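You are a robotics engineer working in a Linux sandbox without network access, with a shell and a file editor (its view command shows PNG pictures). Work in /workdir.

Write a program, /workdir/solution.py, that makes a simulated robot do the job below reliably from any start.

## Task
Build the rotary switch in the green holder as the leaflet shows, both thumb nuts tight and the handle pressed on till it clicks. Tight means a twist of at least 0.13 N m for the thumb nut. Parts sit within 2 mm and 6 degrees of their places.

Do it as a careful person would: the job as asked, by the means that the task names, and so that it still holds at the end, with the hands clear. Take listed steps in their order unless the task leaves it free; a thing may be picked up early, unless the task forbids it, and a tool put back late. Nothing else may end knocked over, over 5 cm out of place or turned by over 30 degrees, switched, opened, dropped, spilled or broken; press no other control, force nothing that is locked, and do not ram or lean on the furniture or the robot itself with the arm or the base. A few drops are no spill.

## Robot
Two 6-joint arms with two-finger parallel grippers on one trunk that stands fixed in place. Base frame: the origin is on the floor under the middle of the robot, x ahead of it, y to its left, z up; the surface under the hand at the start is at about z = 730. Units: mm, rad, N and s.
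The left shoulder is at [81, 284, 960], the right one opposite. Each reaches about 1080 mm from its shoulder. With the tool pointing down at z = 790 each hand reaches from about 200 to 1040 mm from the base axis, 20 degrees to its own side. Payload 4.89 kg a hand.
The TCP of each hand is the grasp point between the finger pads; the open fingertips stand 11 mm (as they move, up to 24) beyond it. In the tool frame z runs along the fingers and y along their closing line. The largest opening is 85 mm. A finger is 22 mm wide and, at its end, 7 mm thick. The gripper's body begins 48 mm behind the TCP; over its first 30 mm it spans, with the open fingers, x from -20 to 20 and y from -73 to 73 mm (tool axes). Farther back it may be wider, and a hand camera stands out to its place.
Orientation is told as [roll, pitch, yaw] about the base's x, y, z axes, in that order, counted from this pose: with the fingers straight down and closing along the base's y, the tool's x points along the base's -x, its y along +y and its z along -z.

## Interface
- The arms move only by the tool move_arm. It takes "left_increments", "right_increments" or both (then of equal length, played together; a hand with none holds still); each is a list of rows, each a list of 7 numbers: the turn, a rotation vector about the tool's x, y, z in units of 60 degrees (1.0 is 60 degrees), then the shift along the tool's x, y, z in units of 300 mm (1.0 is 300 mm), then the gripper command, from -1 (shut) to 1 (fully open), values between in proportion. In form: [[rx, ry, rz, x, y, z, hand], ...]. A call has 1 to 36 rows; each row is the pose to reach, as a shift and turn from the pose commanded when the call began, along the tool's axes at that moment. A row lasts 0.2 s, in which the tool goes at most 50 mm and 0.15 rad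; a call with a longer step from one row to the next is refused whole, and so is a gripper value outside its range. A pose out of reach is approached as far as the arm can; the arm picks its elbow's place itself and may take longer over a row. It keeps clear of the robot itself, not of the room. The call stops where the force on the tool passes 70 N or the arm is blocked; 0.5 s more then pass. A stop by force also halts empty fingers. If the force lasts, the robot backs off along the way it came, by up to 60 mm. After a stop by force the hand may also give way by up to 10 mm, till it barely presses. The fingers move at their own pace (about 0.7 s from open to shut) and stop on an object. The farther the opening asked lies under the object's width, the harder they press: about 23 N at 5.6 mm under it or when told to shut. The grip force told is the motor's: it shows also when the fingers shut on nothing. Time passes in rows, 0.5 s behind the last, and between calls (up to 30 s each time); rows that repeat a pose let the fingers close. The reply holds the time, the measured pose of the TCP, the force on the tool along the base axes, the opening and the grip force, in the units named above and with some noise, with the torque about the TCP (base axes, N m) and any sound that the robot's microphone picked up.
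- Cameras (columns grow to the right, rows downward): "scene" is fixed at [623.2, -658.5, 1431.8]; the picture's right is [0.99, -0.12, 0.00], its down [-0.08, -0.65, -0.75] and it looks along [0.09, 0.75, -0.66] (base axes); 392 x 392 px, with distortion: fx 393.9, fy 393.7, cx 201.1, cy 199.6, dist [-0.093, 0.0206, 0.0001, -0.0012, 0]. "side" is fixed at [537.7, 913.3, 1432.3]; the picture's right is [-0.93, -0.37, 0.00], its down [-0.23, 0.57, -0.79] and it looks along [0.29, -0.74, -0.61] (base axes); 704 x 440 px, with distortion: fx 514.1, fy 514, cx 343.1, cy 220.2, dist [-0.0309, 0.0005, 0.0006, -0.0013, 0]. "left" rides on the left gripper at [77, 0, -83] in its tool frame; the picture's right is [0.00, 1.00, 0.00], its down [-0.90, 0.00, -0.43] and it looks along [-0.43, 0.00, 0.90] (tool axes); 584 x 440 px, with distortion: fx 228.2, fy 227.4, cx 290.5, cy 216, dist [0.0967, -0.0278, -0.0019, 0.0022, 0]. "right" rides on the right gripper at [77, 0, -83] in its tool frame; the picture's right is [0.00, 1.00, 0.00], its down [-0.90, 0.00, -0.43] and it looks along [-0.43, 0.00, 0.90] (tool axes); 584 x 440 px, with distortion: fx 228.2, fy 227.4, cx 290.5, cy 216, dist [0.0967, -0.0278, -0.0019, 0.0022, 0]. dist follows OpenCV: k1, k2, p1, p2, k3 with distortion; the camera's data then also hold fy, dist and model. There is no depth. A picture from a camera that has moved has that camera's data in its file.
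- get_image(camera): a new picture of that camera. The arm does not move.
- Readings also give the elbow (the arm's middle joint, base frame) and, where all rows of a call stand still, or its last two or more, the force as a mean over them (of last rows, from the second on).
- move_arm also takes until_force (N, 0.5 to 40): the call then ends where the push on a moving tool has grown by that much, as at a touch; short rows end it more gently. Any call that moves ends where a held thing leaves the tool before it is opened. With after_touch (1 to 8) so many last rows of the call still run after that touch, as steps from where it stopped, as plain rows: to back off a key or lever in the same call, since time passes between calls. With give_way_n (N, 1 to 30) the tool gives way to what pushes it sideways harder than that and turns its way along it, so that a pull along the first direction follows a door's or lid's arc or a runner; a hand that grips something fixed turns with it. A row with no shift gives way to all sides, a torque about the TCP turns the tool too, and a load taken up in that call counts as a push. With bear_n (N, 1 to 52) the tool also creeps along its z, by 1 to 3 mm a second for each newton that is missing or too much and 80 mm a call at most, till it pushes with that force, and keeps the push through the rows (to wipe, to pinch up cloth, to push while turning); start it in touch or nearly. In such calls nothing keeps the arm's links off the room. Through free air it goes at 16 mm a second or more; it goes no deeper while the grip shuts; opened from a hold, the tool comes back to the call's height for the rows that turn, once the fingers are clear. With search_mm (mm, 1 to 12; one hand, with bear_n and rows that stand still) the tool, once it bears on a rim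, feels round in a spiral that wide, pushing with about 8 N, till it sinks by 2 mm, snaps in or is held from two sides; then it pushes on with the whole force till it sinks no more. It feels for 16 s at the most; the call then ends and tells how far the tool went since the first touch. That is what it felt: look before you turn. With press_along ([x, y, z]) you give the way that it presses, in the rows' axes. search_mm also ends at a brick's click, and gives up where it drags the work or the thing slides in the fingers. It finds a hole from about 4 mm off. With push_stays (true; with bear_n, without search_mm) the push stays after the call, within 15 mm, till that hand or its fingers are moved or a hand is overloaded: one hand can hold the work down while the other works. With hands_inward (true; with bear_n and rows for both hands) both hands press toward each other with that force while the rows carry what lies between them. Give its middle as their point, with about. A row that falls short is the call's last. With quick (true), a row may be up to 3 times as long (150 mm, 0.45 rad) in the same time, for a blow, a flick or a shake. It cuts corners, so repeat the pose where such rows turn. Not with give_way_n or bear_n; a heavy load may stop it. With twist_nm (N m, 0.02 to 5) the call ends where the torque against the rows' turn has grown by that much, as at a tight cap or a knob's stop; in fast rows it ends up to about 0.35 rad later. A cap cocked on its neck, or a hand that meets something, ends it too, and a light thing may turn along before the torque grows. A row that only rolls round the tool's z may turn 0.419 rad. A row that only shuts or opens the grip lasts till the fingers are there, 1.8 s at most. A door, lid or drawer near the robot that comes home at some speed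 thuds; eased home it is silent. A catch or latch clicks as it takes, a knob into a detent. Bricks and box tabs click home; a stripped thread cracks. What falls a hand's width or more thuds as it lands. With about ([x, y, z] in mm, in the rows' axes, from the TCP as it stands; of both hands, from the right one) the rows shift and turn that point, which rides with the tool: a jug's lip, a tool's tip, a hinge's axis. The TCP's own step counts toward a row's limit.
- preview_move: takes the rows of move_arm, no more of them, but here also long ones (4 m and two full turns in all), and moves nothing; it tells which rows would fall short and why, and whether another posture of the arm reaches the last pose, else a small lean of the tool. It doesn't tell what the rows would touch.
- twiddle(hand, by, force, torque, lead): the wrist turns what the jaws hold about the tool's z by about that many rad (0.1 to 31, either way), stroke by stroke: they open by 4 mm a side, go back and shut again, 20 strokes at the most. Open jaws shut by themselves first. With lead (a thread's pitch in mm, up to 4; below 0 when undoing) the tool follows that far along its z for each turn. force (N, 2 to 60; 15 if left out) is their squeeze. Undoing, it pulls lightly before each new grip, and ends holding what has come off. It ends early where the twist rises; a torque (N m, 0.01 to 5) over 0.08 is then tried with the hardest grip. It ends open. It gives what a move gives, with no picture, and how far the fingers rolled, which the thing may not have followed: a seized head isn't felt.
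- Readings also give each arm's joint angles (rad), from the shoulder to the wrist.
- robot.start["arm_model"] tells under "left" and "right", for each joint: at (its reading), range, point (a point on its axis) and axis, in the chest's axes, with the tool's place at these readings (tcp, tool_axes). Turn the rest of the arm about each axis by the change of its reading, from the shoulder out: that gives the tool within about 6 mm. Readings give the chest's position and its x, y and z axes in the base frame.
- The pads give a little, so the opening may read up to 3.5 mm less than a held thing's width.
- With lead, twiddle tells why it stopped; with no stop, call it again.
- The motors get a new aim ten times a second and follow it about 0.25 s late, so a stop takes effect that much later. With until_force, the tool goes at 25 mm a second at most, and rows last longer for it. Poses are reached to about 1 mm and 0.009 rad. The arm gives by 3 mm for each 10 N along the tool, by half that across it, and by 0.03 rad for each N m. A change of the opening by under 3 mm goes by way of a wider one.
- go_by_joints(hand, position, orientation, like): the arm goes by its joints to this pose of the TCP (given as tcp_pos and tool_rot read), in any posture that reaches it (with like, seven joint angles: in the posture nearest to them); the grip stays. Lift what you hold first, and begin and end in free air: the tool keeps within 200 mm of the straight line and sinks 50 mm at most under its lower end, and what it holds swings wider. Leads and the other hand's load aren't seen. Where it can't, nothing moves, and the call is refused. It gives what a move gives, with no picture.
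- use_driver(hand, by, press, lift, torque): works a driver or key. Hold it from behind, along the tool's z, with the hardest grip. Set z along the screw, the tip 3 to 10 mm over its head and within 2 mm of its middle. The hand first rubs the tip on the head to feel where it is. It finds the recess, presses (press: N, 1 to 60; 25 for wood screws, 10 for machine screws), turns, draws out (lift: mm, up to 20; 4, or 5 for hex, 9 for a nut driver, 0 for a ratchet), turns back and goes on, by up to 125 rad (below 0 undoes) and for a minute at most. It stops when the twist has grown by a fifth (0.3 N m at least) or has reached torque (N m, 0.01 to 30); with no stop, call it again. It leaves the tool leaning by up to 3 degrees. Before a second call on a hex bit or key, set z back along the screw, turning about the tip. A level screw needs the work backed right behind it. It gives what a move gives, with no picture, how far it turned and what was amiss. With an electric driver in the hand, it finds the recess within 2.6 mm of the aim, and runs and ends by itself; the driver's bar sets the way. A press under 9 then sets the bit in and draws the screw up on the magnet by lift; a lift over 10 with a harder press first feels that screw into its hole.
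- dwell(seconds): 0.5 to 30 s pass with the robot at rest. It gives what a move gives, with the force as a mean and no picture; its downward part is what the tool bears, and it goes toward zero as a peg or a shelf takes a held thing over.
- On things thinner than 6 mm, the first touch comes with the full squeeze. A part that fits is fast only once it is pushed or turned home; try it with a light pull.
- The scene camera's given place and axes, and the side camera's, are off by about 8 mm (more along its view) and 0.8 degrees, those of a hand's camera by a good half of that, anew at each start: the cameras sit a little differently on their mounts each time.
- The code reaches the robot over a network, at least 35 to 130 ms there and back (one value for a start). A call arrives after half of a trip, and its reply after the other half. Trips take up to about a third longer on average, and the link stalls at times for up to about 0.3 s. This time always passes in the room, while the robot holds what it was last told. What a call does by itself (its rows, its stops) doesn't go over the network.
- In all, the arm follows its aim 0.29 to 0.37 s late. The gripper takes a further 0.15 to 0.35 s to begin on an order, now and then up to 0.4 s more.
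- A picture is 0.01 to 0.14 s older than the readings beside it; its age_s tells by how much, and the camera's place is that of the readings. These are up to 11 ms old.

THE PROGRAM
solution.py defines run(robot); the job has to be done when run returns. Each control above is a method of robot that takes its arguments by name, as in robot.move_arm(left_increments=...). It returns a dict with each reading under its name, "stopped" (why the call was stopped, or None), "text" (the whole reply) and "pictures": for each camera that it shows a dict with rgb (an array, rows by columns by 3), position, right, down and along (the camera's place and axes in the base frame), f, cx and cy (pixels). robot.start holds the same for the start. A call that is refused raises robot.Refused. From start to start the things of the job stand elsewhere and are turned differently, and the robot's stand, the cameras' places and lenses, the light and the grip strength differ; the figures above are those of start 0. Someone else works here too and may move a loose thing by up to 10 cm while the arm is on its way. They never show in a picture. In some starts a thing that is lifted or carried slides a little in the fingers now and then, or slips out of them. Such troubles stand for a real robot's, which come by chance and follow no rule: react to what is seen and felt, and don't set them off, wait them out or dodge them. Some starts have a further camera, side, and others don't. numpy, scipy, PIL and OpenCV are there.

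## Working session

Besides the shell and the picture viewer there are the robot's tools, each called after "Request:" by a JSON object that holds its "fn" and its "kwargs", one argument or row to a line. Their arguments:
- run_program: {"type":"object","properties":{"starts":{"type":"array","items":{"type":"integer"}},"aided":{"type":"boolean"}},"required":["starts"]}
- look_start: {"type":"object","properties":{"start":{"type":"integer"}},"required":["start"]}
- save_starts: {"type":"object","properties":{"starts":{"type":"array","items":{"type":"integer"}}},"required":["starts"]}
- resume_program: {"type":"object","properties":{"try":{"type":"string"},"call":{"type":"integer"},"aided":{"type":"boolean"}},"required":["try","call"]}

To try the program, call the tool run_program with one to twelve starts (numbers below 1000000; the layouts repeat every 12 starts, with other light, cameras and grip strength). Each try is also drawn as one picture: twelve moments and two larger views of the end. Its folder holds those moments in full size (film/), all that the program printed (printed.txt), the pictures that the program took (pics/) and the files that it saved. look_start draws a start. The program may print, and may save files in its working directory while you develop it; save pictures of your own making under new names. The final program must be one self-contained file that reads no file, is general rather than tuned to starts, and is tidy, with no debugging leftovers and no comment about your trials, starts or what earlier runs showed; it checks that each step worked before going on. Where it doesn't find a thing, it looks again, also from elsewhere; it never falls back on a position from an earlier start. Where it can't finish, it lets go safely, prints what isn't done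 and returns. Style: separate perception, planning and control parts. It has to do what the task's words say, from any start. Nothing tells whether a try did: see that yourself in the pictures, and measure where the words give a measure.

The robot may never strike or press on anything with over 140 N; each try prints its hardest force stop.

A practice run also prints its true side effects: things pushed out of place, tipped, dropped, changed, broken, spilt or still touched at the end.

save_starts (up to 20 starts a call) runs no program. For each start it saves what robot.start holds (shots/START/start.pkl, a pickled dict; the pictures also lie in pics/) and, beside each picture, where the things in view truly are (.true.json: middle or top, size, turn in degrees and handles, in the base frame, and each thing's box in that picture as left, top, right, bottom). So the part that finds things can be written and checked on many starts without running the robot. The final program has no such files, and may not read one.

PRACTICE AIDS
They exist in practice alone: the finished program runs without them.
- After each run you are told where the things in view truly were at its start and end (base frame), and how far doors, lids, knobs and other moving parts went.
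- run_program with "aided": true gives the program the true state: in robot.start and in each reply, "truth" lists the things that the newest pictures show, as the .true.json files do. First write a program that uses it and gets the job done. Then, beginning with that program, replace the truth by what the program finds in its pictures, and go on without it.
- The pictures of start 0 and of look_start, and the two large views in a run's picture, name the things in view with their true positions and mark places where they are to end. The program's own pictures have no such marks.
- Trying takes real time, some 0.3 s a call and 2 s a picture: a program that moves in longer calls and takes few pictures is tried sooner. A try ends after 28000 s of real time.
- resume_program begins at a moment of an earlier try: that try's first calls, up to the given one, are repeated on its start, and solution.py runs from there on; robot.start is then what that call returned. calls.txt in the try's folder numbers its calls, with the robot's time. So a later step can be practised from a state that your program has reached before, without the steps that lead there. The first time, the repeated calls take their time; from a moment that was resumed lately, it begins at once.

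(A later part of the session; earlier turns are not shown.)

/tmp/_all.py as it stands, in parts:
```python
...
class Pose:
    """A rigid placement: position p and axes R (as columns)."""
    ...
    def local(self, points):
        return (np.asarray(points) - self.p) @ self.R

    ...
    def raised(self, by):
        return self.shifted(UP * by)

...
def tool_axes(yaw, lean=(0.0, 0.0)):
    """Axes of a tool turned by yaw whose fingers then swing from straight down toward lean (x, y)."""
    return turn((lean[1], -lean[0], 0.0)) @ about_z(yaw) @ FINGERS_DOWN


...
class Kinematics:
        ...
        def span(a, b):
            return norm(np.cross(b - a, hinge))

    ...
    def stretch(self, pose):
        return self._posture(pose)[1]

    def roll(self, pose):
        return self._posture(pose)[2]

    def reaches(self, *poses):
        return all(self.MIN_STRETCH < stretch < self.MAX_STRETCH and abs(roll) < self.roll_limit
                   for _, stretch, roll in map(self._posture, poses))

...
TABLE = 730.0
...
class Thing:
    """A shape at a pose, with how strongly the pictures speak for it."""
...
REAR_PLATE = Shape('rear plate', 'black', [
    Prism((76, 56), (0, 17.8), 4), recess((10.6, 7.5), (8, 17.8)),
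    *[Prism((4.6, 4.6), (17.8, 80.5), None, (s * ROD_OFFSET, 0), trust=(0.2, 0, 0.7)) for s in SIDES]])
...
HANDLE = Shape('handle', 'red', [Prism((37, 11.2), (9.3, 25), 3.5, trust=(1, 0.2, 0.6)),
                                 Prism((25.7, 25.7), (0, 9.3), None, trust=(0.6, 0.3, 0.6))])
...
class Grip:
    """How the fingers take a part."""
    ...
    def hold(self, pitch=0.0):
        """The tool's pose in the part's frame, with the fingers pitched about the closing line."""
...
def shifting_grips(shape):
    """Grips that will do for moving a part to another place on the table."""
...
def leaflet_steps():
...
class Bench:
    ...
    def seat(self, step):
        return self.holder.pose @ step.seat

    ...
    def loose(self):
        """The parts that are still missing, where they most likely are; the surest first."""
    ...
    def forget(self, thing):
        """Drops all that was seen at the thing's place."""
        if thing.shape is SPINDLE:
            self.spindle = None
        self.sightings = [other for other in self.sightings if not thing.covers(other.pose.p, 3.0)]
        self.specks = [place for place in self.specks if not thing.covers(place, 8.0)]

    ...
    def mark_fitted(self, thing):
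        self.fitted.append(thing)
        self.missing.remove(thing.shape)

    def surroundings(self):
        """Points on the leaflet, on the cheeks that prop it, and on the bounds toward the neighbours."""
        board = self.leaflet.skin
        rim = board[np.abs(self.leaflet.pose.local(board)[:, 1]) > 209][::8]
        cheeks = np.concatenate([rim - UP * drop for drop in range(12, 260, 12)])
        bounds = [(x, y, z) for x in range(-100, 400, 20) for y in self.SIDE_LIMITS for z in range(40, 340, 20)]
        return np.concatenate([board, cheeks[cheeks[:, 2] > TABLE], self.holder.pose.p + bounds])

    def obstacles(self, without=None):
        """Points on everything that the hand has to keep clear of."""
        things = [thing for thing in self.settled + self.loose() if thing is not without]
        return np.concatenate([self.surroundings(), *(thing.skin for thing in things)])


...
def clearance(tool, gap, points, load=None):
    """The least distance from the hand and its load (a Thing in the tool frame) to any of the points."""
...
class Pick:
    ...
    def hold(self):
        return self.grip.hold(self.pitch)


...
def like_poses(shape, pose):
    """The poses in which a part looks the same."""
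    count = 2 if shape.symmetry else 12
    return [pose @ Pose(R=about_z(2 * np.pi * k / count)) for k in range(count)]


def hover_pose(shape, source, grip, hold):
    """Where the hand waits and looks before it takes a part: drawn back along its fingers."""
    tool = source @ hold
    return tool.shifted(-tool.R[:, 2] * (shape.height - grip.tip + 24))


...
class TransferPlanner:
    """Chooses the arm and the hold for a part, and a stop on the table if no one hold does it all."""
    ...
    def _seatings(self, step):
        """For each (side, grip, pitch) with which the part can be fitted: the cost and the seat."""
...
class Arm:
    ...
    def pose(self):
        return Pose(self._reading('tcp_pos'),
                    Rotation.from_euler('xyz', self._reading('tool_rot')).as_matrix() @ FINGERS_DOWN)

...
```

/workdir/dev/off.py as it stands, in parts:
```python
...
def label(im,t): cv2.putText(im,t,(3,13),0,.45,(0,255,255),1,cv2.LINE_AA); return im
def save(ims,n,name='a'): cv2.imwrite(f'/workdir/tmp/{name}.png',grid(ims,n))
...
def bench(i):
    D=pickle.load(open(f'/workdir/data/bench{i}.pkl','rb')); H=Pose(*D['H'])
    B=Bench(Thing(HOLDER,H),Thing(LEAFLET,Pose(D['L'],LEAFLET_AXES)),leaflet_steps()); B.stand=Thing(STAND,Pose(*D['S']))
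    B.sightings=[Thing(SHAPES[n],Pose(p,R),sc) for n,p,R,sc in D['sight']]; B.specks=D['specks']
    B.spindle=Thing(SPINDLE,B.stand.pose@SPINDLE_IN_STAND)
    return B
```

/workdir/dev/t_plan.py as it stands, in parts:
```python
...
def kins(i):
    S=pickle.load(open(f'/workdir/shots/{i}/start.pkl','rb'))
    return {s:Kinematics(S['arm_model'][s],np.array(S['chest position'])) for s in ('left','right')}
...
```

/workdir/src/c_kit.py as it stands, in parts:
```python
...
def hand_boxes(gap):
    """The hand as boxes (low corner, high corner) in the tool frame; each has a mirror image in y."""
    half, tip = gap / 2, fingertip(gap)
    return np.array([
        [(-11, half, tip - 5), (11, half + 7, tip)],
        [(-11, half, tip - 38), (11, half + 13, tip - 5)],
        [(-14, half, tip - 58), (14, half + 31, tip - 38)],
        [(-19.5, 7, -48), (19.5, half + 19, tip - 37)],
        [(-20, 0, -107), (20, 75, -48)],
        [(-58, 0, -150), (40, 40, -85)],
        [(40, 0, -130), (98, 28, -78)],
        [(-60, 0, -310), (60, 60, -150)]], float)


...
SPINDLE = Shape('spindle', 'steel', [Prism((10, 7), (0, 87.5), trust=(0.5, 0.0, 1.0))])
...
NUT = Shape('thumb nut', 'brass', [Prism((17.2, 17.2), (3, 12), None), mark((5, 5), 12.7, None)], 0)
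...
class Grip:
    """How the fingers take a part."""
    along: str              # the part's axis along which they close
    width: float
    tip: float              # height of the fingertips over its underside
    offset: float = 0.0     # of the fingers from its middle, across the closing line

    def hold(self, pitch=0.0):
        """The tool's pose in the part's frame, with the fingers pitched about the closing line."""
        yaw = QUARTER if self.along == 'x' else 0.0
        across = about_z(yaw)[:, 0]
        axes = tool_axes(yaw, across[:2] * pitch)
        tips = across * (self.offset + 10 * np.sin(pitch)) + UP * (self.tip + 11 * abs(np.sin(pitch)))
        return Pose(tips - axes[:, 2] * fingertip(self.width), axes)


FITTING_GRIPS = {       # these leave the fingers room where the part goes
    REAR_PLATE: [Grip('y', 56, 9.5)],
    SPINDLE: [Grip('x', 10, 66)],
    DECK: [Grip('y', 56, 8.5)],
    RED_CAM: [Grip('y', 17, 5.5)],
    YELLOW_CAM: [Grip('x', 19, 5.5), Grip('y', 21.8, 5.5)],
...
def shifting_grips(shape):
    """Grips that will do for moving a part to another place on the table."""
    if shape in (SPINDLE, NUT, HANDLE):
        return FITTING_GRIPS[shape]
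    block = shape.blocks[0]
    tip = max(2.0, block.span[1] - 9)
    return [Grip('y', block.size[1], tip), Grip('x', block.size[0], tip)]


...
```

```bash
cd /workdir/dev; cat > t_map.py <<'E'
from t_plan import *
def draw(B,K,size=520):
    H=B.holder.pose.p; im=np.full((size,int(size*1.5),3),235,np.uint8); s=size/760
    f=lambda p:(int(size*.75-(p[1]-H[1])*s),int(size*.5-(p[0]-H[0])*s))
    for p in B.surroundings()[::3]: cv2.circle(im,f(p),1,(180,180,180) if p[2]>TABLE+100 else (90,90,90),-1)
    col={'red':(0,0,220),'yellow':(0,200,220),'brass':(0,140,180),'blue':(220,80,0),'green':(0,150,0),'contact':(160,0,160),'ivory':(120,120,120),'black':(0,0,0),'steel':(200,200,0)}
    for t in B.settled+B.loose():
        for p in t.skin: cv2.circle(im,f(p),1,col[t.shape.colour],-1)
    for side,k in K.items():
        for y in np.arange(-600,700,10.):
            xs=[x for x in np.arange(500,1200,5.) if k.reaches(Pose((x,y,760),tool_axes(0)))]
            if xs: cv2.circle(im,f((max(xs),y)),1,(255,0,0) if side=='left' else (0,0,255),-1)
    return im
if __name__=='__main__':
    save([label(draw(bench(i),kins(i)),str(i)) for i in map(int,sys.argv[1:])],2)
E
python t_map.py 0 10; python - <<'E'
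from t_plan import *
for i,S in ((0,REAR_PLATE),(10,HANDLE)):
    B=bench(i); p=[p for p in B.loose() if p.shape is S][0]; print(p.pose.p,p.pose.p-B.holder.pose.p,np.degrees(p.pose.yaw),B.leaflet.pose.p-B.holder.pose.p)
E
```

```text
[935.06  50.   730.  ] [ 94.99 -54.95  -0.  ] 5.4641642896195375 [174.   46.5   4.5]
[917.7  -55.54 730.  ] [ 77.76 -10.48  -0.  ] -65.60177835380497 [177.    0.    4.5]
```

View /workdir/tmp/a.png

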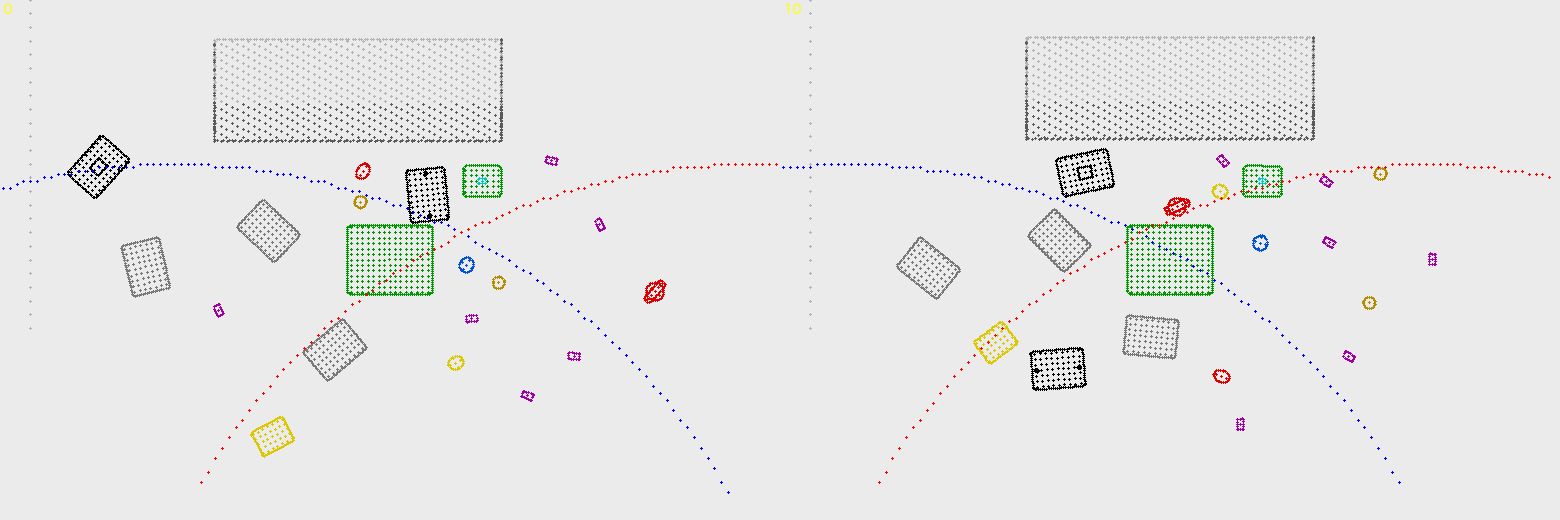

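```bash
cd /workdir/dev; python - <<'E'
from t_plan import *
B=bench(0); K=kins(0); P=TransferPlanner(K,B); part=[p for p in B.loose() if p.shape is REAR_PLATE][0]; ob=B.obstacles(part)
print(part.pose.local(B.spindle.pose.p),part.pose.local(B.holder.pose.p))
for pitch in (0,.05,.1,.15,.2):
  for off in (0,4,8):
    for src in like_poses(part.shape,part.pose):
      for sg in (1,-1):
        g=Grip('y',56,9.5,off*sg); h=g.hold(pitch*sg); t=src@h
        if t.R[0,2]<-1e-3 or (pitch==0 and sg<0): continue
        hv=hover_pose(REAR_PLATE,src,g,h)
        print(pitch,off,'camx',round(t.R[0,0]),[round(K[s].stretch(t),3) for s in K],[round(K[s].stretch(hv),3) for s in K],[round(K[s].roll(t),1) for s in K],'own',round(clearance(t,64,part.skin),1),'ob',[round(clearance(t,o,ob),1) for o in (64,70)],'hover',round(clearance(hv,64,ob),1))
E
```

```text
[ 12.36 -81.59   4.  ] [-89.32  63.75  -0.  ]
0 0 camx -1 [np.float64(1.03), np.float64(1.083)] [np.float64(1.042), np.float64(1.095)] [np.float64(0.4), np.float64(-0.3)] own 4.0 ob [1.3, 1.3] hover 37.1
0 0 camx 1 [np.float64(1.03), np.float64(1.083)] [np.float64(1.042), np.float64(1.095)] [np.float64(-2.8), np.float64(2.9)] own 4.0 ob [1.3, 1.3] hover 37.1
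0 4 camx -1 [np.float64(1.034), np.float64(1.088)] [np.float64(1.046), np.float64(1.1)] [np.float64(0.4), np.float64(-0.3)] own 4.0 ob [1.3, 1.3] hover 37.1
0 4 camx 1 [np.float64(1.026), np.float64(1.079)] [np.float64(1.038), np.float64(1.091)] [np.float64(-2.8), np.float64(2.9)] own 4.0 ob [1.3, 1.3] hover 37.2
0 8 camx -1 [np.float64(1.039), np.float64(1.093)] [np.float64(1.051), np.float64(1.104)] [np.float64(0.4), np.float64(-0.3)] own 0.7 ob [1.3, 1.3] hover 37.1
0 8 camx 1 [np.float64(1.021), np.float64(1.074)] [np.float64(1.034), np.float64(1.086)] [np.float64(-2.8), np.float64(2.9)] own 0.7 ob [1.3, 1.3] hover 37.8
0.05 0 camx -1 [np.float64(1.016), np.float64(1.069)] [np.float64(1.023), np.float64(1.075)] [np.float64(0.4), np.float64(-0.3)] own 4.0 ob [1.3, 1.3] hover 37.8
0.05 0 camx 1 [np.float64(1.016), np.float64(1.069)] [np.float64(1.023), np.float64(1.075)] [np.float64(-2.8), np.float64(2.9)] own 4.0 ob [1.3, 1.3] hover 37.8
0.05 4 camx -1 [np.float64(1.02), np.float64(1.074)] [np.float64(1.027), np.float64(1.079)] [np.float64(0.4), np.float64(-0.3)] own 4.0 ob [1.3, 1.3] hover 37.6
0.05 4 camx 1 [np.float64(1.02), np.float64(1.074)] [np.float64(1.027), np.float64(1.079)] [np.float64(-2.8), np.float64(2.9)] own 4.0 ob [1.3, 1.3] hover 37.6
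0.05 8 camx -1 [np.float64(1.025), np.float64(1.078)] [np.float64(1.031), np.float64(1.084)] [np.float64(0.4), np.float64(-0.3)] own 3.7 ob [1.3, 1.3] hover 37.5
0.05 8 camx 1 [np.float64(1.025), np.float64(1.078)] [np.float64(1.031), np.float64(1.084)] [np.float64(-2.8), np.float64(2.9)] own 3.7 ob [1.3, 1.3] hover 37.5
0.1 0 camx -1 [np.float64(1.003), np.float64(1.055)] [np.float64(1.004), np.float64(1.055)] [np.float64(0.4), np.float64(-0.3)] own 2.6 ob [1.3, 1.3] hover 38.9
0.1 0 camx 1 [np.float64(1.003), np.float64(1.055)] [np.float64(1.004), np.float64(1.055)] [np.float64(-2.8), np.float64(2.9)] own 2.6 ob [1.3, 1.3] hover 38.9
0.1 4 camx -1 [np.float64(1.007), np.float64(1.059)] [np.float64(1.008), np.float64(1.059)] [np.float64(0.4), np.float64(-0.3)] own 4.0 ob [1.3, 1.3] hover 38.3
0.1 4 camx 1 [np.float64(1.007), np.float64(1.059)] [np.float64(1.008), np.float64(1.059)] [np.float64(-2.8), np.float64(2.9)] own 4.0 ob [1.3, 1.3] hover 38.3
0.1 8 camx -1 [np.float64(1.011), np.float64(1.064)] [np.float64(1.012), np.float64(1.064)] [np.float64(0.4), np.float64(-0.3)] own 4.0 ob [1.3, 1.3] hover 38.0
0.1 8 camx 1 [np.float64(1.011), np.float64(1.064)] [np.float64(1.012), np.float64(1.064)] [np.float64(-2.8), np.float64(2.9)] own 4.0 ob [1.3, 1.3] hover 38.0
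0.15 0 camx -1 [np.float64(0.99), np.float64(1.041)] [np.float64(0.985), np.float64(1.035)] [np.float64(0.4), np.float64(-0.3)] own 0.0 ob [1.3, 1.3] hover 40.0
0.15 0 camx 1 [np.float64(0.99), np.float64(1.041)] [np.float64(0.985), np.float64(1.035)] [np.float64(-2.8), np.float64(2.9)] own 0.0 ob [1.3, 1.3] hover 40.0
0.15 4 camx -1 [np.float64(0.994), np.float64(1.046)] [np.float64(0.989), np.float64(1.04)] [np.float64(0.4), np.float64(-0.3)] own 3.4 ob [1.3, 1.3] hover 39.3
0.15 4 camx 1 [np.float64(0.994), np.float64(1.046)] [np.float64(0.989), np.float64(1.04)] [np.float64(-2.8), np.float64(2.9)] own 3.4 ob [1.3, 1.3] hover 39.3
0.15 8 camx -1 [np.float64(0.998), np.float64(1.05)] [np.float64(0.993), np.float64(1.044)] [np.float64(0.4), np.float64(-0.3)] own 4.0 ob [1.3, 1.3] hover 38.6
0.15 8 camx 1 [np.float64(0.998), np.float64(1.05)] [np.float64(0.993), np.float64(1.044)] [np.float64(-2.8), np.float64(2.9)] own 4.0 ob [1.3, 1.3] hover 38.6
0.2 0 camx -1 [np.float64(0.977), np.float64(1.028)] [np.float64(0.966), np.float64(1.016)] [np.float64(0.4), np.float64(-0.3)] own 0.0 ob [2.4, 2.4] hover 40.0
0.2 0 camx 1 [np.float64(0.977), np.float64(1.028)] [np.float64(0.966), np.float64(1.016)] [np.float64(-2.8), np.float64(2.9)] own 0.0 ob [2.4, 2.4] hover 40.0
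0.2 4 camx -1 [np.float64(0.981), np.float64(1.033)] [np.float64(0.971), np.float64(1.02)] [np.float64(0.4), np.float64(-0.3)] own 0.3 ob [1.3, 1.3] hover 40.0
0.2 4 camx 1 [np.float64(0.981), np.float64(1.033)] [np.float64(0.971), np.float64(1.02)] [np.float64(-2.8), np.float64(2.9)] own 0.3 ob [1.3, 1.3] hover 40.0
0.2 8 camx -1 [np.float64(0.986), np.float64(1.037)] [np.float64(0.975), np.float64(1.025)] [np.float64(0.4), np.float64(-0.3)] own 4.0 ob [1.3, 1.3] hover 39.6
0.2 8 camx 1 [np.float64(0.986), np.float64(1.037)] [np.float64(0.975), np.float64(1.025)] [np.float64(-2.8), np.float64(2.9)] own 4.0 ob [1.3, 1.3] hover 39.6
```

```bash
cd /workdir; python - <<'E'
p='/workdir/src/c_kit.py'; s=open(p).read()
s=s.replace("[(-20, 0, -107), (20, 75, -48)],","[(-20, 0, -107), (20, 62 + half * 0.28, -48)],")
s=s.replace("""    offset: float = 0.0     # of the fingers from its middle, across the closing line
""","""    offset: float = 0.0     # of the fingers from its middle, across the closing line
    pivot: float = 10.0     # how far behind the fingertips a pitched hand keeps that offset
""")
s=s.replace("self.offset + 10 * np.sin(pitch)","self.offset + self.pivot * np.sin(pitch)")
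s=s.replace("REAR_PLATE: [Grip('y', 56, 9.5)],","REAR_PLATE: [Grip('y', 56, 9.5, pivot=52)],")
s=s.replace("""    if shape in (SPINDLE, NUT, HANDLE):
        return FITTING_GRIPS[shape]
""","""    if shape in (REAR_PLATE, NUT):
        return FITTING_GRIPS[shape]
""")
s=s.replace("""    tip = max(2.0, block.span[1] - 9)
""","""    tip = max(2.0, block.span[0] + 2, block.span[1] - 12)
""")
open(p,'w').write(s)
E
cd dev; (timeout 250 python -u t_plan.py 0 1 2 3 4 5 > /tmp/o1 2>&1 &  timeout 250 python -u t_plan.py 6 7 8 9 10 11 > /tmp/o2 2>&1; wait); cat /tmp/o1 /tmp/o2
```

```text
0 5s rear:Lp0.2o8 spin:Rp0.4 deck:L red:Lp0.2 brid:L brid:L deck:L yell:L brid:Rp0.2 brid:L deck:L blue:L brid:L brid:Rp0.32>L fron:Lp0.16o9>L thum:L thum:L mark:L hand:Rp0.2
1 6s rear:L spin:Rp0.1 deck:L red:R brid:L brid:R deck:L yell:L brid:R brid:R deck:L blue:R>R brid:L brid:R fron:L thum:R thum:L mark:R hand:R
2 8s rear:L spin:L deck:L red:Lp0.2o8 brid:L brid:L deck:L yell:R brid:R brid:R deck:L blue:L brid:Rp0.1 brid:R fron:L thum:L thum:R mark:R>R hand:R
3 7s rear:L spin:Lp0.2 deck:L red:L brid:Lo8* brid:L deck:L yell:Rp0.2 brid:L brid:Lo14 deck:L blue:Rp0.2 brid:Lp0.1 brid:L fron:L thum:Lo14 thum:R>L mark:Lo8>L hand:L
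4 5s rear:L spin:R deck:L red:Rp0.1 brid:R brid:Ro14 deck:L yell:Rp0.48>R brid:R brid:R deck:Rp0.2 blue:Lp0.1 brid:R brid:L fron:L thum:R thum:R mark:L hand:R
5 5s rear:L spin:R deck:L red:R brid:R brid:R deck:L yell:L brid:R brid:R deck:R blue:L brid:R brid:R fron:L thum:L thum:R mark:R hand:R
6 8s rear:L spin:L deck:L red:L brid:Lp0.2o8* brid:L deck:L yell:L brid:L brid:L deck:L blue:L brid:R brid:Rp0.16>R fron:R thum:R thum:R mark:L hand:L
7 7s rear:L spin:Rp0.1 deck:L red:L brid:L brid:R deck:L yell:R brid:R brid:R deck:Lp0.48o9>L blue:L brid:Lo14 brid:L fron:L thum:R thum:R mark:L hand:R
8 5s rear:L spin:Rp0.2 deck:Lp0.1 red:L brid:Rp0.1 brid:Rp0.2 deck:L yell:R brid:Lp0.1 brid:R deck:L blue:R brid:Rp0.1 brid:R fron:Lp0.8o9>L thum:R thum:R mark:R hand:R
9 6s rear:L spin:Rp0.2 deck:L red:L brid:Lo14* brid:L deck:L yell:L brid:Lp0.1 brid:L deck:L blue:L brid:L brid:R fron:L thum:R thum:R>L mark:L hand:L
10 6s rear:R spin:Rp0.2 deck:Lp0.2 red:R brid:R brid:R deck:Lp0.2 yell:Rp0.2 brid:R brid:R deck:R blue:R brid:Rp0.1 brid:Rp0.32>R fron:Lp0.32o9>R thum:R thum:R mark:Rp0.1 hand:NONE!!
11 5s rear:L spin:Rp0.1 deck:L red:R brid:R brid:Rp0.1 deck:R yell:R brid:R brid:R deck:L blue:L brid:R brid:R fron:Lp0.1 thum:L thum:L mark:L hand:L
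```

```bash
cd /workdir/dev; cat x_mech.py; ls /workdir/runs; grep -h -i -E "sound|heard|click|thud" /workdir/runs/*/printed.txt | head; tail -30 /workdir/runs/014*/printed.txt | cut -c1-400
```

```text
def hold_of(closing,width,tip,offset=0.0,flip=0):
    R=tool_axes((QUARTER if closing=='x' else 0)+flip*np.pi)
    return Pose(R[:,0]*offset+UP*(tip+fingertip(width)),R)
class M:
    def __init__(s,robot):
        s.i=int(os.getcwd().split('start')[-1].split('_')[0])%12
        s.arms={k:Arm(robot,k) for k in ('left','right')}; s.H=known_mounts(s.arms,s.i); s.parts=known_parts(s.i); s.n=0
        s.park={k:Pose((420,470*g,1050),tool_axes(0)) for k,g in (('left',1),('right',-1))}
        for a in s.arms.values(): a.opening=85 if a.gap>80 else 0
    def use(s,side):
        for k,a in s.arms.items():
            if k!=side and norm(a.pose.p-s.park[k].p)>30: a.move(s.park[k])
        return s.arms[side]
    def pick(s,sh,P,closing,width,tip,offset=0.0,side=None,opening=16,T=None):
        s.n+=1; s.tag=f'{s.n:02d}_{sh.name.replace(" ","_")}'
        a=s.use(side or ('left' if P.p[1]>60 else 'right')); print(s.tag,a.side)
        best=min(((abs(a.kinematics.roll(P@hold_of(closing,width,tip,offset,f))),f) for f in (0,1)))[1]
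        hold=hold_of(closing,width,tip,offset,best); G=P@hold
        a.opening=min(85,width+opening+8)
        hover=G.at_height(TABLE+sh.height+25+fingertip(a.opening))
        a.move(G.at_height(885),hover,rest=3)
        v=a.look(s.tag+'_pre')
        if sh is not SPINDLE:
            f=recognise(v,sh,P,4,.2)
            if f is None:
                a.move(G.at_height(900)); f=recognise(a.look(s.tag+'_wide'),sh,P,100); print('  moved by',f.pose.p-P.p,f.score); s.n-=1
                return s.pick(sh,f.pose,closing,width,tip,offset,side,opening)
            print('  seen',f.pose.p-P.p,round(np.degrees(wrap(f.pose.yaw-P.yaw)),1),round(f.score,2)); P=f.pose; G=P@hold
        a.settle(G.at_height(hover.p[2]),1.0,3)
        a.shift(UP*(G.p[2]-a.pose.p[2]),until_force=8); e=a.settle(G,.5,6)
        a.set_gap(0); print('  gap',a.gap)
        held=a.pose.inverse()@P; held.p[1]=0
        a.shift(UP*15,row_shift=10); v=a.look(s.tag+'_lift')
        a.move(a.aim.at_height(TABLE+115+held.p[2]))
        s.a,s.held,s.sh,s.width=a,held,sh,width
    def over(s,T,entry,flip=None):
        a=s.a
        c=[T@Pose(R=about_z(k*np.pi))@s.held.inverse() for k in ((0,1) if flip is None else (flip,))]
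        G=min(c,key=lambda g:abs(a.kinematics.roll(g)) if s.sh is not BRIDGE else -norm((g.p-s.H.p)[:2])); G.R=tool_axes(yaw_and_lean(G.R)[0])
        a.move(G.at_height(a.aim.p[2]),rest=3); a.settle(G.at_height(a.aim.p[2]),1,3); a.shift(UP*(G.p[2]+TABLE+entry+8-T.p[2]-a.pose.p[2]),until_force=6)
        v=a.look(s.tag+'_held'); exp=v.tool@s.held
        p,sc=refine([v],s.sh,exp,(3,3,FIXED,FIXED,FIXED,.05)); d=v.tool.inverse()@p
        print('  held expected',s.held.p,'seen',d.p,np.degrees(turn_vector(s.held.R.T@d.R)),round(sc,2))
        s.G=G; s.T=T; s.entry=entry

    def down(s,off=(0,0,0),force=6):
        a=s.a; E=s.G.raised(TABLE+s.entry+2-s.T.p[2]).shifted(off); e=a.settle(E,.3,14); print('  settled',round(e,2))
        st=a.shift(UP*(s.G.p[2]-3-a.pose.p[2]),until_force=force); brief(a,'down'); print('  rel',a.pose.p-s.G.p)
        return a.pose.p[2]-s.G.p[2]
    def search(s,mm=3,n=10):
        a=s.a; a._send([a.aim]*3,bear_n=n,search_mm=mm); brief(a,'search'); print('  rel',a.pose.p-s.G.p)
        return a.pose.p[2]-s.G.p[2]
    def release(s,by=6):
        a=s.a; a.set_gap(s.width+by); a.move(a.aim.at_height(875)); a.set_gap(85)
        v=a.look(s.tag+'_post'); p,sc=refine([v],s.sh,s.T,(3,3,3,.05,.05,.05),reaches=(4,3,2,1.5,1.5)); d=s.T.inverse()@p
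        print('  placed',d.p,np.degrees(turn_vector(d.R)),round(sc,2))
    def at(s,x,y,z,yaw=0): return s.H@Pose.upright(x,y,z,yaw)
002_start1
003_start1
004_start2
005_start2
006_start2
007_start2
008_start0
008_start1
008_start10
008_start11
008_start2
008_start3
008_start4
008_start5
008_start6
008_start7
008_start8
008_start9
009_start2
010_start2
011_start2
012_start2
013_start2
014_start2
  rel [-0.01 -0.2  22.75]
  [739.2] search: p [638.3  56.1 857.1] F [-0.6 -0.8  9.5] T [ 0.   -0.02 -0.02] gap 0.0 23.8 the left tool went since the first touch: [-0.8, 2.4, 0.0] stops so far: 1, the hardest at 70 N
  rel [-1.41  2.1  22.85]
  [740.3] down2: p [638.6  56.4 857.2] F [ 0.2 -1.2  2. ] T [-0.01  0.    0.02] gap 0.0 23.7 stops so far: 1, the hardest at 70 N stopped in row 1 (left hand): force
  rel [-1.11  2.4  22.95]
  settled 7 [ 0.61  0.4  -2.05]
  [749.9] down: p [641.8  54.  857. ] F [ 0.4 -0.6  4.9] T [ 0.03 -0.02  0.  ] gap 0.0 24.3 stops so far: 1, the hardest at 70 N stopped in row 1 (left hand): force
  rel [ 2.09  0.   22.75]
  [767.0] search: p [642.4  56.1 856.9] F [-0.6 -0.6 10.3] T [-0.02  0.02  0.02] gap 0.0 24.2 the left tool went since the first touch: [0.7, 2.1, 0.0] stops so far: 1, the hardest at 70 N
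  rel [ 2.69  2.1  22.65]
  [768.2] down2: p [641.6  56.3 857.2] F [ 1.1 -1.5  2.5] T [-0.05  0.02  0.01] gap 0.0 24.1 stops so far: 1, the hardest at 70 N stopped in row 1 (left hand): force
  rel [ 1.89  2.3  22.95]
  settled 7 [-0.29  0.5  -2.05]
  [777.9] down: p [640.3  54.3 857. ] F [-0.3  0.1  2.2] T [ 0.   -0.01 -0.01] gap 0.0 24.5 stops so far: 1, the hardest at 70 N stopped in row 1 (left hand): force
  rel [ 0.59  0.3  22.75]
  [795.0] search: p [637.4  53.9 856.9] F [ 0.1 -0.6  6.3] T [-0.01  0.02  0.02] gap 0.0 23.6 the left tool went since the first touch: [-1.9, -0.2, -0.1] stops so far: 1, the hardest at 70 N
  rel [-2.31 -0.1  22.65]
  [796.1] down2: p [637.9  54.  857.2] F [0.8 0.6 1.8] T [ 0.02  0.03 -0.02] gap 0.0 23.7 stops so far: 1, the hardest at 70 N stopped in row 1 (left hand): force
  rel [-1.81  0.   22.95]
Traceback (most recent call last):
  File "solution.py", line 1012, in run
    m.pick(MARKING_PLATE,P['marking plate'][0],'y',52,2); m.over(m.at(0,0,84),103); insert(m); m.release()
                                                                                    ~~~~~~^^^
  File "solution.py", line 977, in insert
    raise Trouble('no')
<run_path>.Trouble: no
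```

```bash
cd /workdir/dev; python - <<'E'
from t_plan import *
B=bench(10); K=kins(10); P=TransferPlanner(K,B)
for st in leaflet_steps()[:-1]:
    part=[p for p in B.loose() if p.shape is st.shape][0]; B.forget(part); B.mark_fitted(Thing(st.shape,B.seat(st)))
st=leaflet_steps()[-1]; part=B.loose()[0]; ob=B.obstacles(part); print(len(P._seatings(st)))
for g in shifting_grips(HANDLE):
  for pitch in np.arange(-5,6)*.16:
    for src in like_poses(part.shape,part.pose):
        h=g.hold(pitch); t=src@h
        if t.R[0,2]<-1e-3 and g.along=='x': continue
        hv=hover_pose(HANDLE,src,g,h); k=K['right']
        if k.stretch(t)>1.02: continue
        print(g.along,round(pitch,2),'camx',round(t.R[0,0],1),[round(k.stretch(q),3) for q in (t,hv,t.raised(26))],round(k.roll(t),1),'own',round(clearance(t,g.width+8,part.skin),1),'ob',[round(clearance(t,g.width+o,ob),1) for o in (8,14)],'hover',round(clearance(hv,g.width+8,ob),1))
E
```

```text
9
y -0.64 camx 0.3 [np.float64(1.018), np.float64(1.022), np.float64(1.018)] 1.6 own 4.0 ob [0.0, 0.0] hover 0.0
y -0.48 camx 0.4 [np.float64(1.013), np.float64(1.017), np.float64(1.014)] 1.6 own 3.9 ob [0.0, 0.0] hover 0.0
y -0.32 camx -0.4 [np.float64(1.015), np.float64(1.02), np.float64(1.018)] -1.3 own 3.8 ob [6.5, 5.1] hover 17.4
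y -0.32 camx 0.4 [np.float64(1.01), np.float64(1.013), np.float64(1.012)] 1.7 own 3.8 ob [0.0, 0.0] hover 0.0
y -0.16 camx -0.4 [np.float64(1.011), np.float64(1.015), np.float64(1.013)] -1.4 own 4.0 ob [3.5, 3.5] hover 13.1
y -0.16 camx 0.4 [np.float64(1.008), np.float64(1.012), np.float64(1.01)] 1.7 own 4.0 ob [0.0, 0.0] hover 3.6
y 0.0 camx -0.4 [np.float64(1.008), np.float64(1.012), np.float64(1.011)] -1.4 own 3.8 ob [0.0, 0.0] hover 7.9
y 0.0 camx 0.4 [np.float64(1.008), np.float64(1.012), np.float64(1.011)] 1.7 own 3.8 ob [0.0, 0.0] hover 7.9
y 0.16 camx -0.4 [np.float64(1.008), np.float64(1.012), np.float64(1.01)] -1.4 own 4.0 ob [0.0, 0.0] hover 3.6
y 0.16 camx 0.4 [np.float64(1.011), np.float64(1.015), np.float64(1.013)] 1.8 own 4.0 ob [3.5, 3.5] hover 13.1
y 0.32 camx -0.4 [np.float64(1.01), np.float64(1.013), np.float64(1.012)] -1.5 own 3.8 ob [0.0, 0.0] hover 0.0
y 0.32 camx 0.4 [np.float64(1.015), np.float64(1.02), np.float64(1.018)] 1.8 own 3.8 ob [6.5, 5.1] hover 17.4
y 0.48 camx -0.4 [np.float64(1.013), np.float64(1.017), np.float64(1.014)] -1.5 own 3.9 ob [0.0, 0.0] hover 0.0
y 0.64 camx -0.3 [np.float64(1.018), np.float64(1.022), np.float64(1.018)] -1.6 own 4.0 ob [0.0, 0.0] hover 0.0
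x -0.8 camx 0.6 [np.float64(0.824), np.float64(0.789), np.float64(0.82)] -3.0 own 4.0 ob [0.0, 0.0] hover 0.0
x -0.64 camx 0.7 [np.float64(0.844), np.float64(0.815), np.float64(0.842)] -3.0 own 4.0 ob [0.0, 0.0] hover 0.0
x -0.48 camx 0.8 [np.float64(0.875), np.float64(0.854), np.float64(0.874)] -3.0 own 4.0 ob [0.0, 0.0] hover 0.0
x -0.32 camx 0.9 [np.float64(0.913), np.float64(0.901), np.float64(0.914)] -3.0 own 4.0 ob [0.0, 0.0] hover 0.0
x -0.16 camx 0.9 [np.float64(0.959), np.float64(0.954), np.float64(0.96)] -3.0 own 4.0 ob [0.0, 0.0] hover 5.9
x 0.0 camx -0.9 [np.float64(1.008), np.float64(1.012), np.float64(1.011)] 0.2 own 4.0 ob [3.5, 3.1] hover 15.3
x 0.0 camx 0.9 [np.float64(1.008), np.float64(1.012), np.float64(1.011)] -3.0 own 4.0 ob [3.5, 3.1] hover 15.3
x 0.16 camx -0.9 [np.float64(0.959), np.float64(0.954), np.float64(0.96)] 0.2 own 4.0 ob [0.0, 0.0] hover 5.9
x 0.32 camx -0.9 [np.float64(0.913), np.float64(0.901), np.float64(0.914)] 0.2 own 4.0 ob [0.0, 0.0] hover 0.0
x 0.48 camx -0.8 [np.float64(0.875), np.float64(0.854), np.float64(0.874)] 0.2 own 4.0 ob [0.0, 0.0] hover 0.0
x 0.64 camx -0.7 [np.float64(0.844), np.float64(0.815), np.float64(0.842)] 0.2 own 4.0 ob [0.0, 0.0] hover 0.0
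x 0.8 camx -0.6 [np.float64(0.824), np.float64(0.789), np.float64(0.82)] 0.1 own 4.0 ob [0.0, 0.0] hover 0.0
```

```bash
cd /workdir; df -h /workdir /tmp | cat; grep -E "curve|nut down|^0 |placed" runs/014*/printed.txt | cut -c1-420 | tail -52; grep -c . runs/014*/calls.txt; tail -3 runs/014*/calls.txt | cut -c1-300
```

```text
Filesystem      Size  Used Avail Use% Mounted on
/dev/vda        252G  2.4G   79G   3% /
/dev/vda        252G  2.4G   79G   3% /
  placed [ 0.69  0.77 -0.32] [-0.13 -0.63 -0.05] 0.69
  placed [ 1.18 -0.98  0.63] [0.05 0.22 0.12] 0.66
  placed [ 0.74 -0.85 -0.39] [ 0.02 -0.05 -0.11] 0.7
  placed [-0.41 -0.44 -0.72] [0.49 4.21 0.09] 0.48
  [263.5] nut down: p [640.3  23.8 844.8] F [-0.8  0.5  1.4] T [ 0.   -0.03  0.01] gap 16.8 33.7 stopped in row 2 (right hand): force
0 -0.01 0.6 ; 1 0.03 0.0 ; 2 0.03 1.0 ; 3 0.02 0.3 ; 4 0.03 0.1 ; 5 -0.01 -1.4 ; 6 -0.01 0.9 ; 7 -0.03 0.6 ; 8 0.02 0.3 ; 9 0.05 0.2 ; 10 0.04 0.3 ; 11 0.04 0.3 ; 12 0.03 1.7 ; 13 -0.06 -0.1 ; 14 0.01 0.0 ; 15 0.0 1.1 ; 16 0.06 0.5 ; 17 0.0 0.7 ; 18 -0.03 0.4 ; 19 0.02 0.3 ; 20 0.04 0.9 ; 21 0.0 0.2 ; 22 0.02 3.5 ; 23 0.08 -0.7 ;   curve -0.04 -0.037 [-0.05 -0.03 -0.04] [ 1.7  1.3 -0.5] 16.7 []
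  curve -0.08 -0.075 [0.03 0.05 0.01] [-0.6  1.   0.5] 16.7 []
  curve -0.12 -0.119 [0.05 0.05 0.03] [-2.6 -2.1 -0.3] 16.7 []
  curve -0.16 -0.159 [0.07 0.09 0.03] [-1.4 -2.6  1.4] 16.7 []
  curve -0.2 -0.199 [0.07 0.01 0.01] [-0.4 -1.2  2. ] 16.7 []
  curve -0.24 -0.238 [0.09 0.04 0.01] [ 0.4 -1.   2.9] 16.7 []
  curve -0.28 -0.278 [0.08 0.07 0.06] [-1.4 -0.9 -0.9] 16.4 []
  curve -0.32 -0.318 [0.08 0.06 0.07] [ 0.2 -0.6 -0.2] 16.4 []
  curve -0.36 -0.355 [0.13 0.11 0.11] [-0.7 -0.6 -0.2] 16.4 []
  curve -0.4 -0.398 [0.09 0.02 0.02] [ 0.1 -0.7  0.1] 16.9 []
  curve -0.44 -0.44 [0.12 0.06 0.05] [-0.9 -0.6 -0.1] 16.9 []
  curve -0.48 -0.475 [0.12 0.06 0.06] [-0.9  0.6  0.2] 16.9 []
  curve -0.52 -0.517 [0.11 0.06 0.05] [-1.2  0.5  0.2] 16.9 []
  curve -0.56 -0.559 [0.1  0.06 0.07] [-0.9  0.1 -0.1] 16.9 []
  curve -0.6 -0.599 [0.12 0.06 0.08] [-0.3 -0.3  0.5] 16.9 []
  curve -0.64 -0.635 [0.18 0.07 0.03] [ 0.  -0.6  0.1] 16.9 []
  curve -0.68 -0.677 [0.14 0.06 0.06] [-0.1 -0.1  2.7] 16.9 []
  curve -0.72 -0.714 [0.13 0.08 0.08] [-0.7 -0.4  3.7] 16.9 []
  curve -0.76 -0.758 [0.15 0.09 0.08] [-1.2 -1.6  1.5] 16.9 []
  curve -0.8 -0.796 [0.15 0.11 0.1 ] [-1.3 -0.1 -0.4] 16.9 []
  curve -0.84 -0.838 [0.09 0.11 0.08] [-0.5  0.6  0.9] 16.9 []
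  curve -0.88 -0.878 [0.18 0.06 0.07] [0.1 0.2 0.1] 16.9 []
  placed [ 0.07  0.07 -0.47] [-0.18 -3.71  0.02] 0.67
  [489.8] nut down: p [640.   85.9 844.3] F [0.2 0.1 1. ] T [ 0.01 -0.02 -0.02] gap 17.8 33.7 stopped in row 2 (right hand): force
0 0.0 -0.2 ; 1 0.02 -2.9 ; 2 0.02 2.4 ; 3 -0.01 -0.4 ; 4 0.01 0.3 ; 5 0.02 -0.3 ; 6 0.01 1.9 ; 7 -0.02 0.5 ; 8 0.0 -0.5 ; 9 0.02 0.1 ; 10 0.0 0.2 ; 11 -0.01 2.7 ; 12 -0.06 0.4 ; 13 0.03 -2.2 ; 14 -0.02 -0.5 ; 15 0.02 0.1 ; 16 0.01 0.4 ; 17 0.01 0.1 ; 18 0.0 0.6 ; 19 -0.03 -0.2 ; 20 0.0 -0.1 ; 21 0.02 -0.2 ; 22 0.02 -0.1 ; 23 0.08 -0.9 ;   curve -0.04 -0.039 [ 0.07 -0.02  0.  ] [ 0.5 -0.1 -0.5] 16.8 []
  curve -0.08 -0.079 [0.07 0.04 0.03] [-1.3 -2.4  0. ] 16.8 []
  curve -0.12 -0.119 [0.05 0.04 0.02] [-0.3 -0.8 -0.4] 16.8 []
  curve -0.16 -0.161 [0.05 0.05 0.03] [-0.8  0.1  0.3] 16.8 []
  curve -0.2 -0.197 [0.07 0.04 0.01] [-1.1 -0.7 -2.2] 16.6 []
  curve -0.24 -0.242 [0.11 0.04 0.07] [-0.2  0.   0.1] 16.6 []
  curve -0.28 -0.276 [0.1  0.04 0.04] [ 0.5 -0.5 -0.2] 16.6 []
  curve -0.32 -0.319 [0.11 0.08 0.03] [0.3 0.9 0.1] 16.6 []
  curve -0.36 -0.358 [0.09 0.02 0.08] [0.5 0.6 1.5] 16.6 []
  curve -0.4 -0.396 [0.1  0.08 0.03] [-0.6  0.8  0.5] 17.0 []
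  curve -0.44 -0.44 [0.11 0.05 0.02] [-0.6  2.1 -0.4] 17.0 []
  curve -0.48 -0.478 [0.09 0.05 0.05] [-0.5  2.2 -0.2] 17.0 []
  curve -0.52 -0.515 [0.08 0.04 0.07] [-0.3  0.8  0.2] 17.0 []
  curve -0.56 -0.559 [0.15 0.07 0.09] [ 0.2  0.1 -0.1] 17.0 []
  curve -0.6 -0.601 [0.11 0.09 0.06] [0.4 0.1 0.3] 17.0 []
  curve -0.64 -0.635 [0.16 0.08 0.07] [ 0.8 -2.  -0.9] 17.0 []
  curve -0.68 -0.678 [0.14 0.07 0.1 ] [ 1.8  1.3 -0.2] 17.0 []
  curve -0.72 -0.716 [0.21 0.12 0.07] [ 0.5 -0.1 -0.1] 17.0 []
  curve -0.76 -0.76 [0.17 0.09 0.04] [0.7 0.1 2.9] 17.0 []
  curve -0.8 -0.801 [0.18 0.13 0.08] [0.5 0.2 0.3] 17.0 []
  curve -0.84 -0.834 [0.18 0.09 0.11] [0.4 0.8 0. ] 17.0 []
  curve -0.88 -0.876 [0.22 0.1  0.14] [2.7 1.3 0.3] 17.0 []
  placed [1.28 0.22 2.32] [ 1.68 -2.16  0.02] 0.7
501
499 795.0 s move_arm
500 796.1 s move_arm
501 797.4 s move_arm
```

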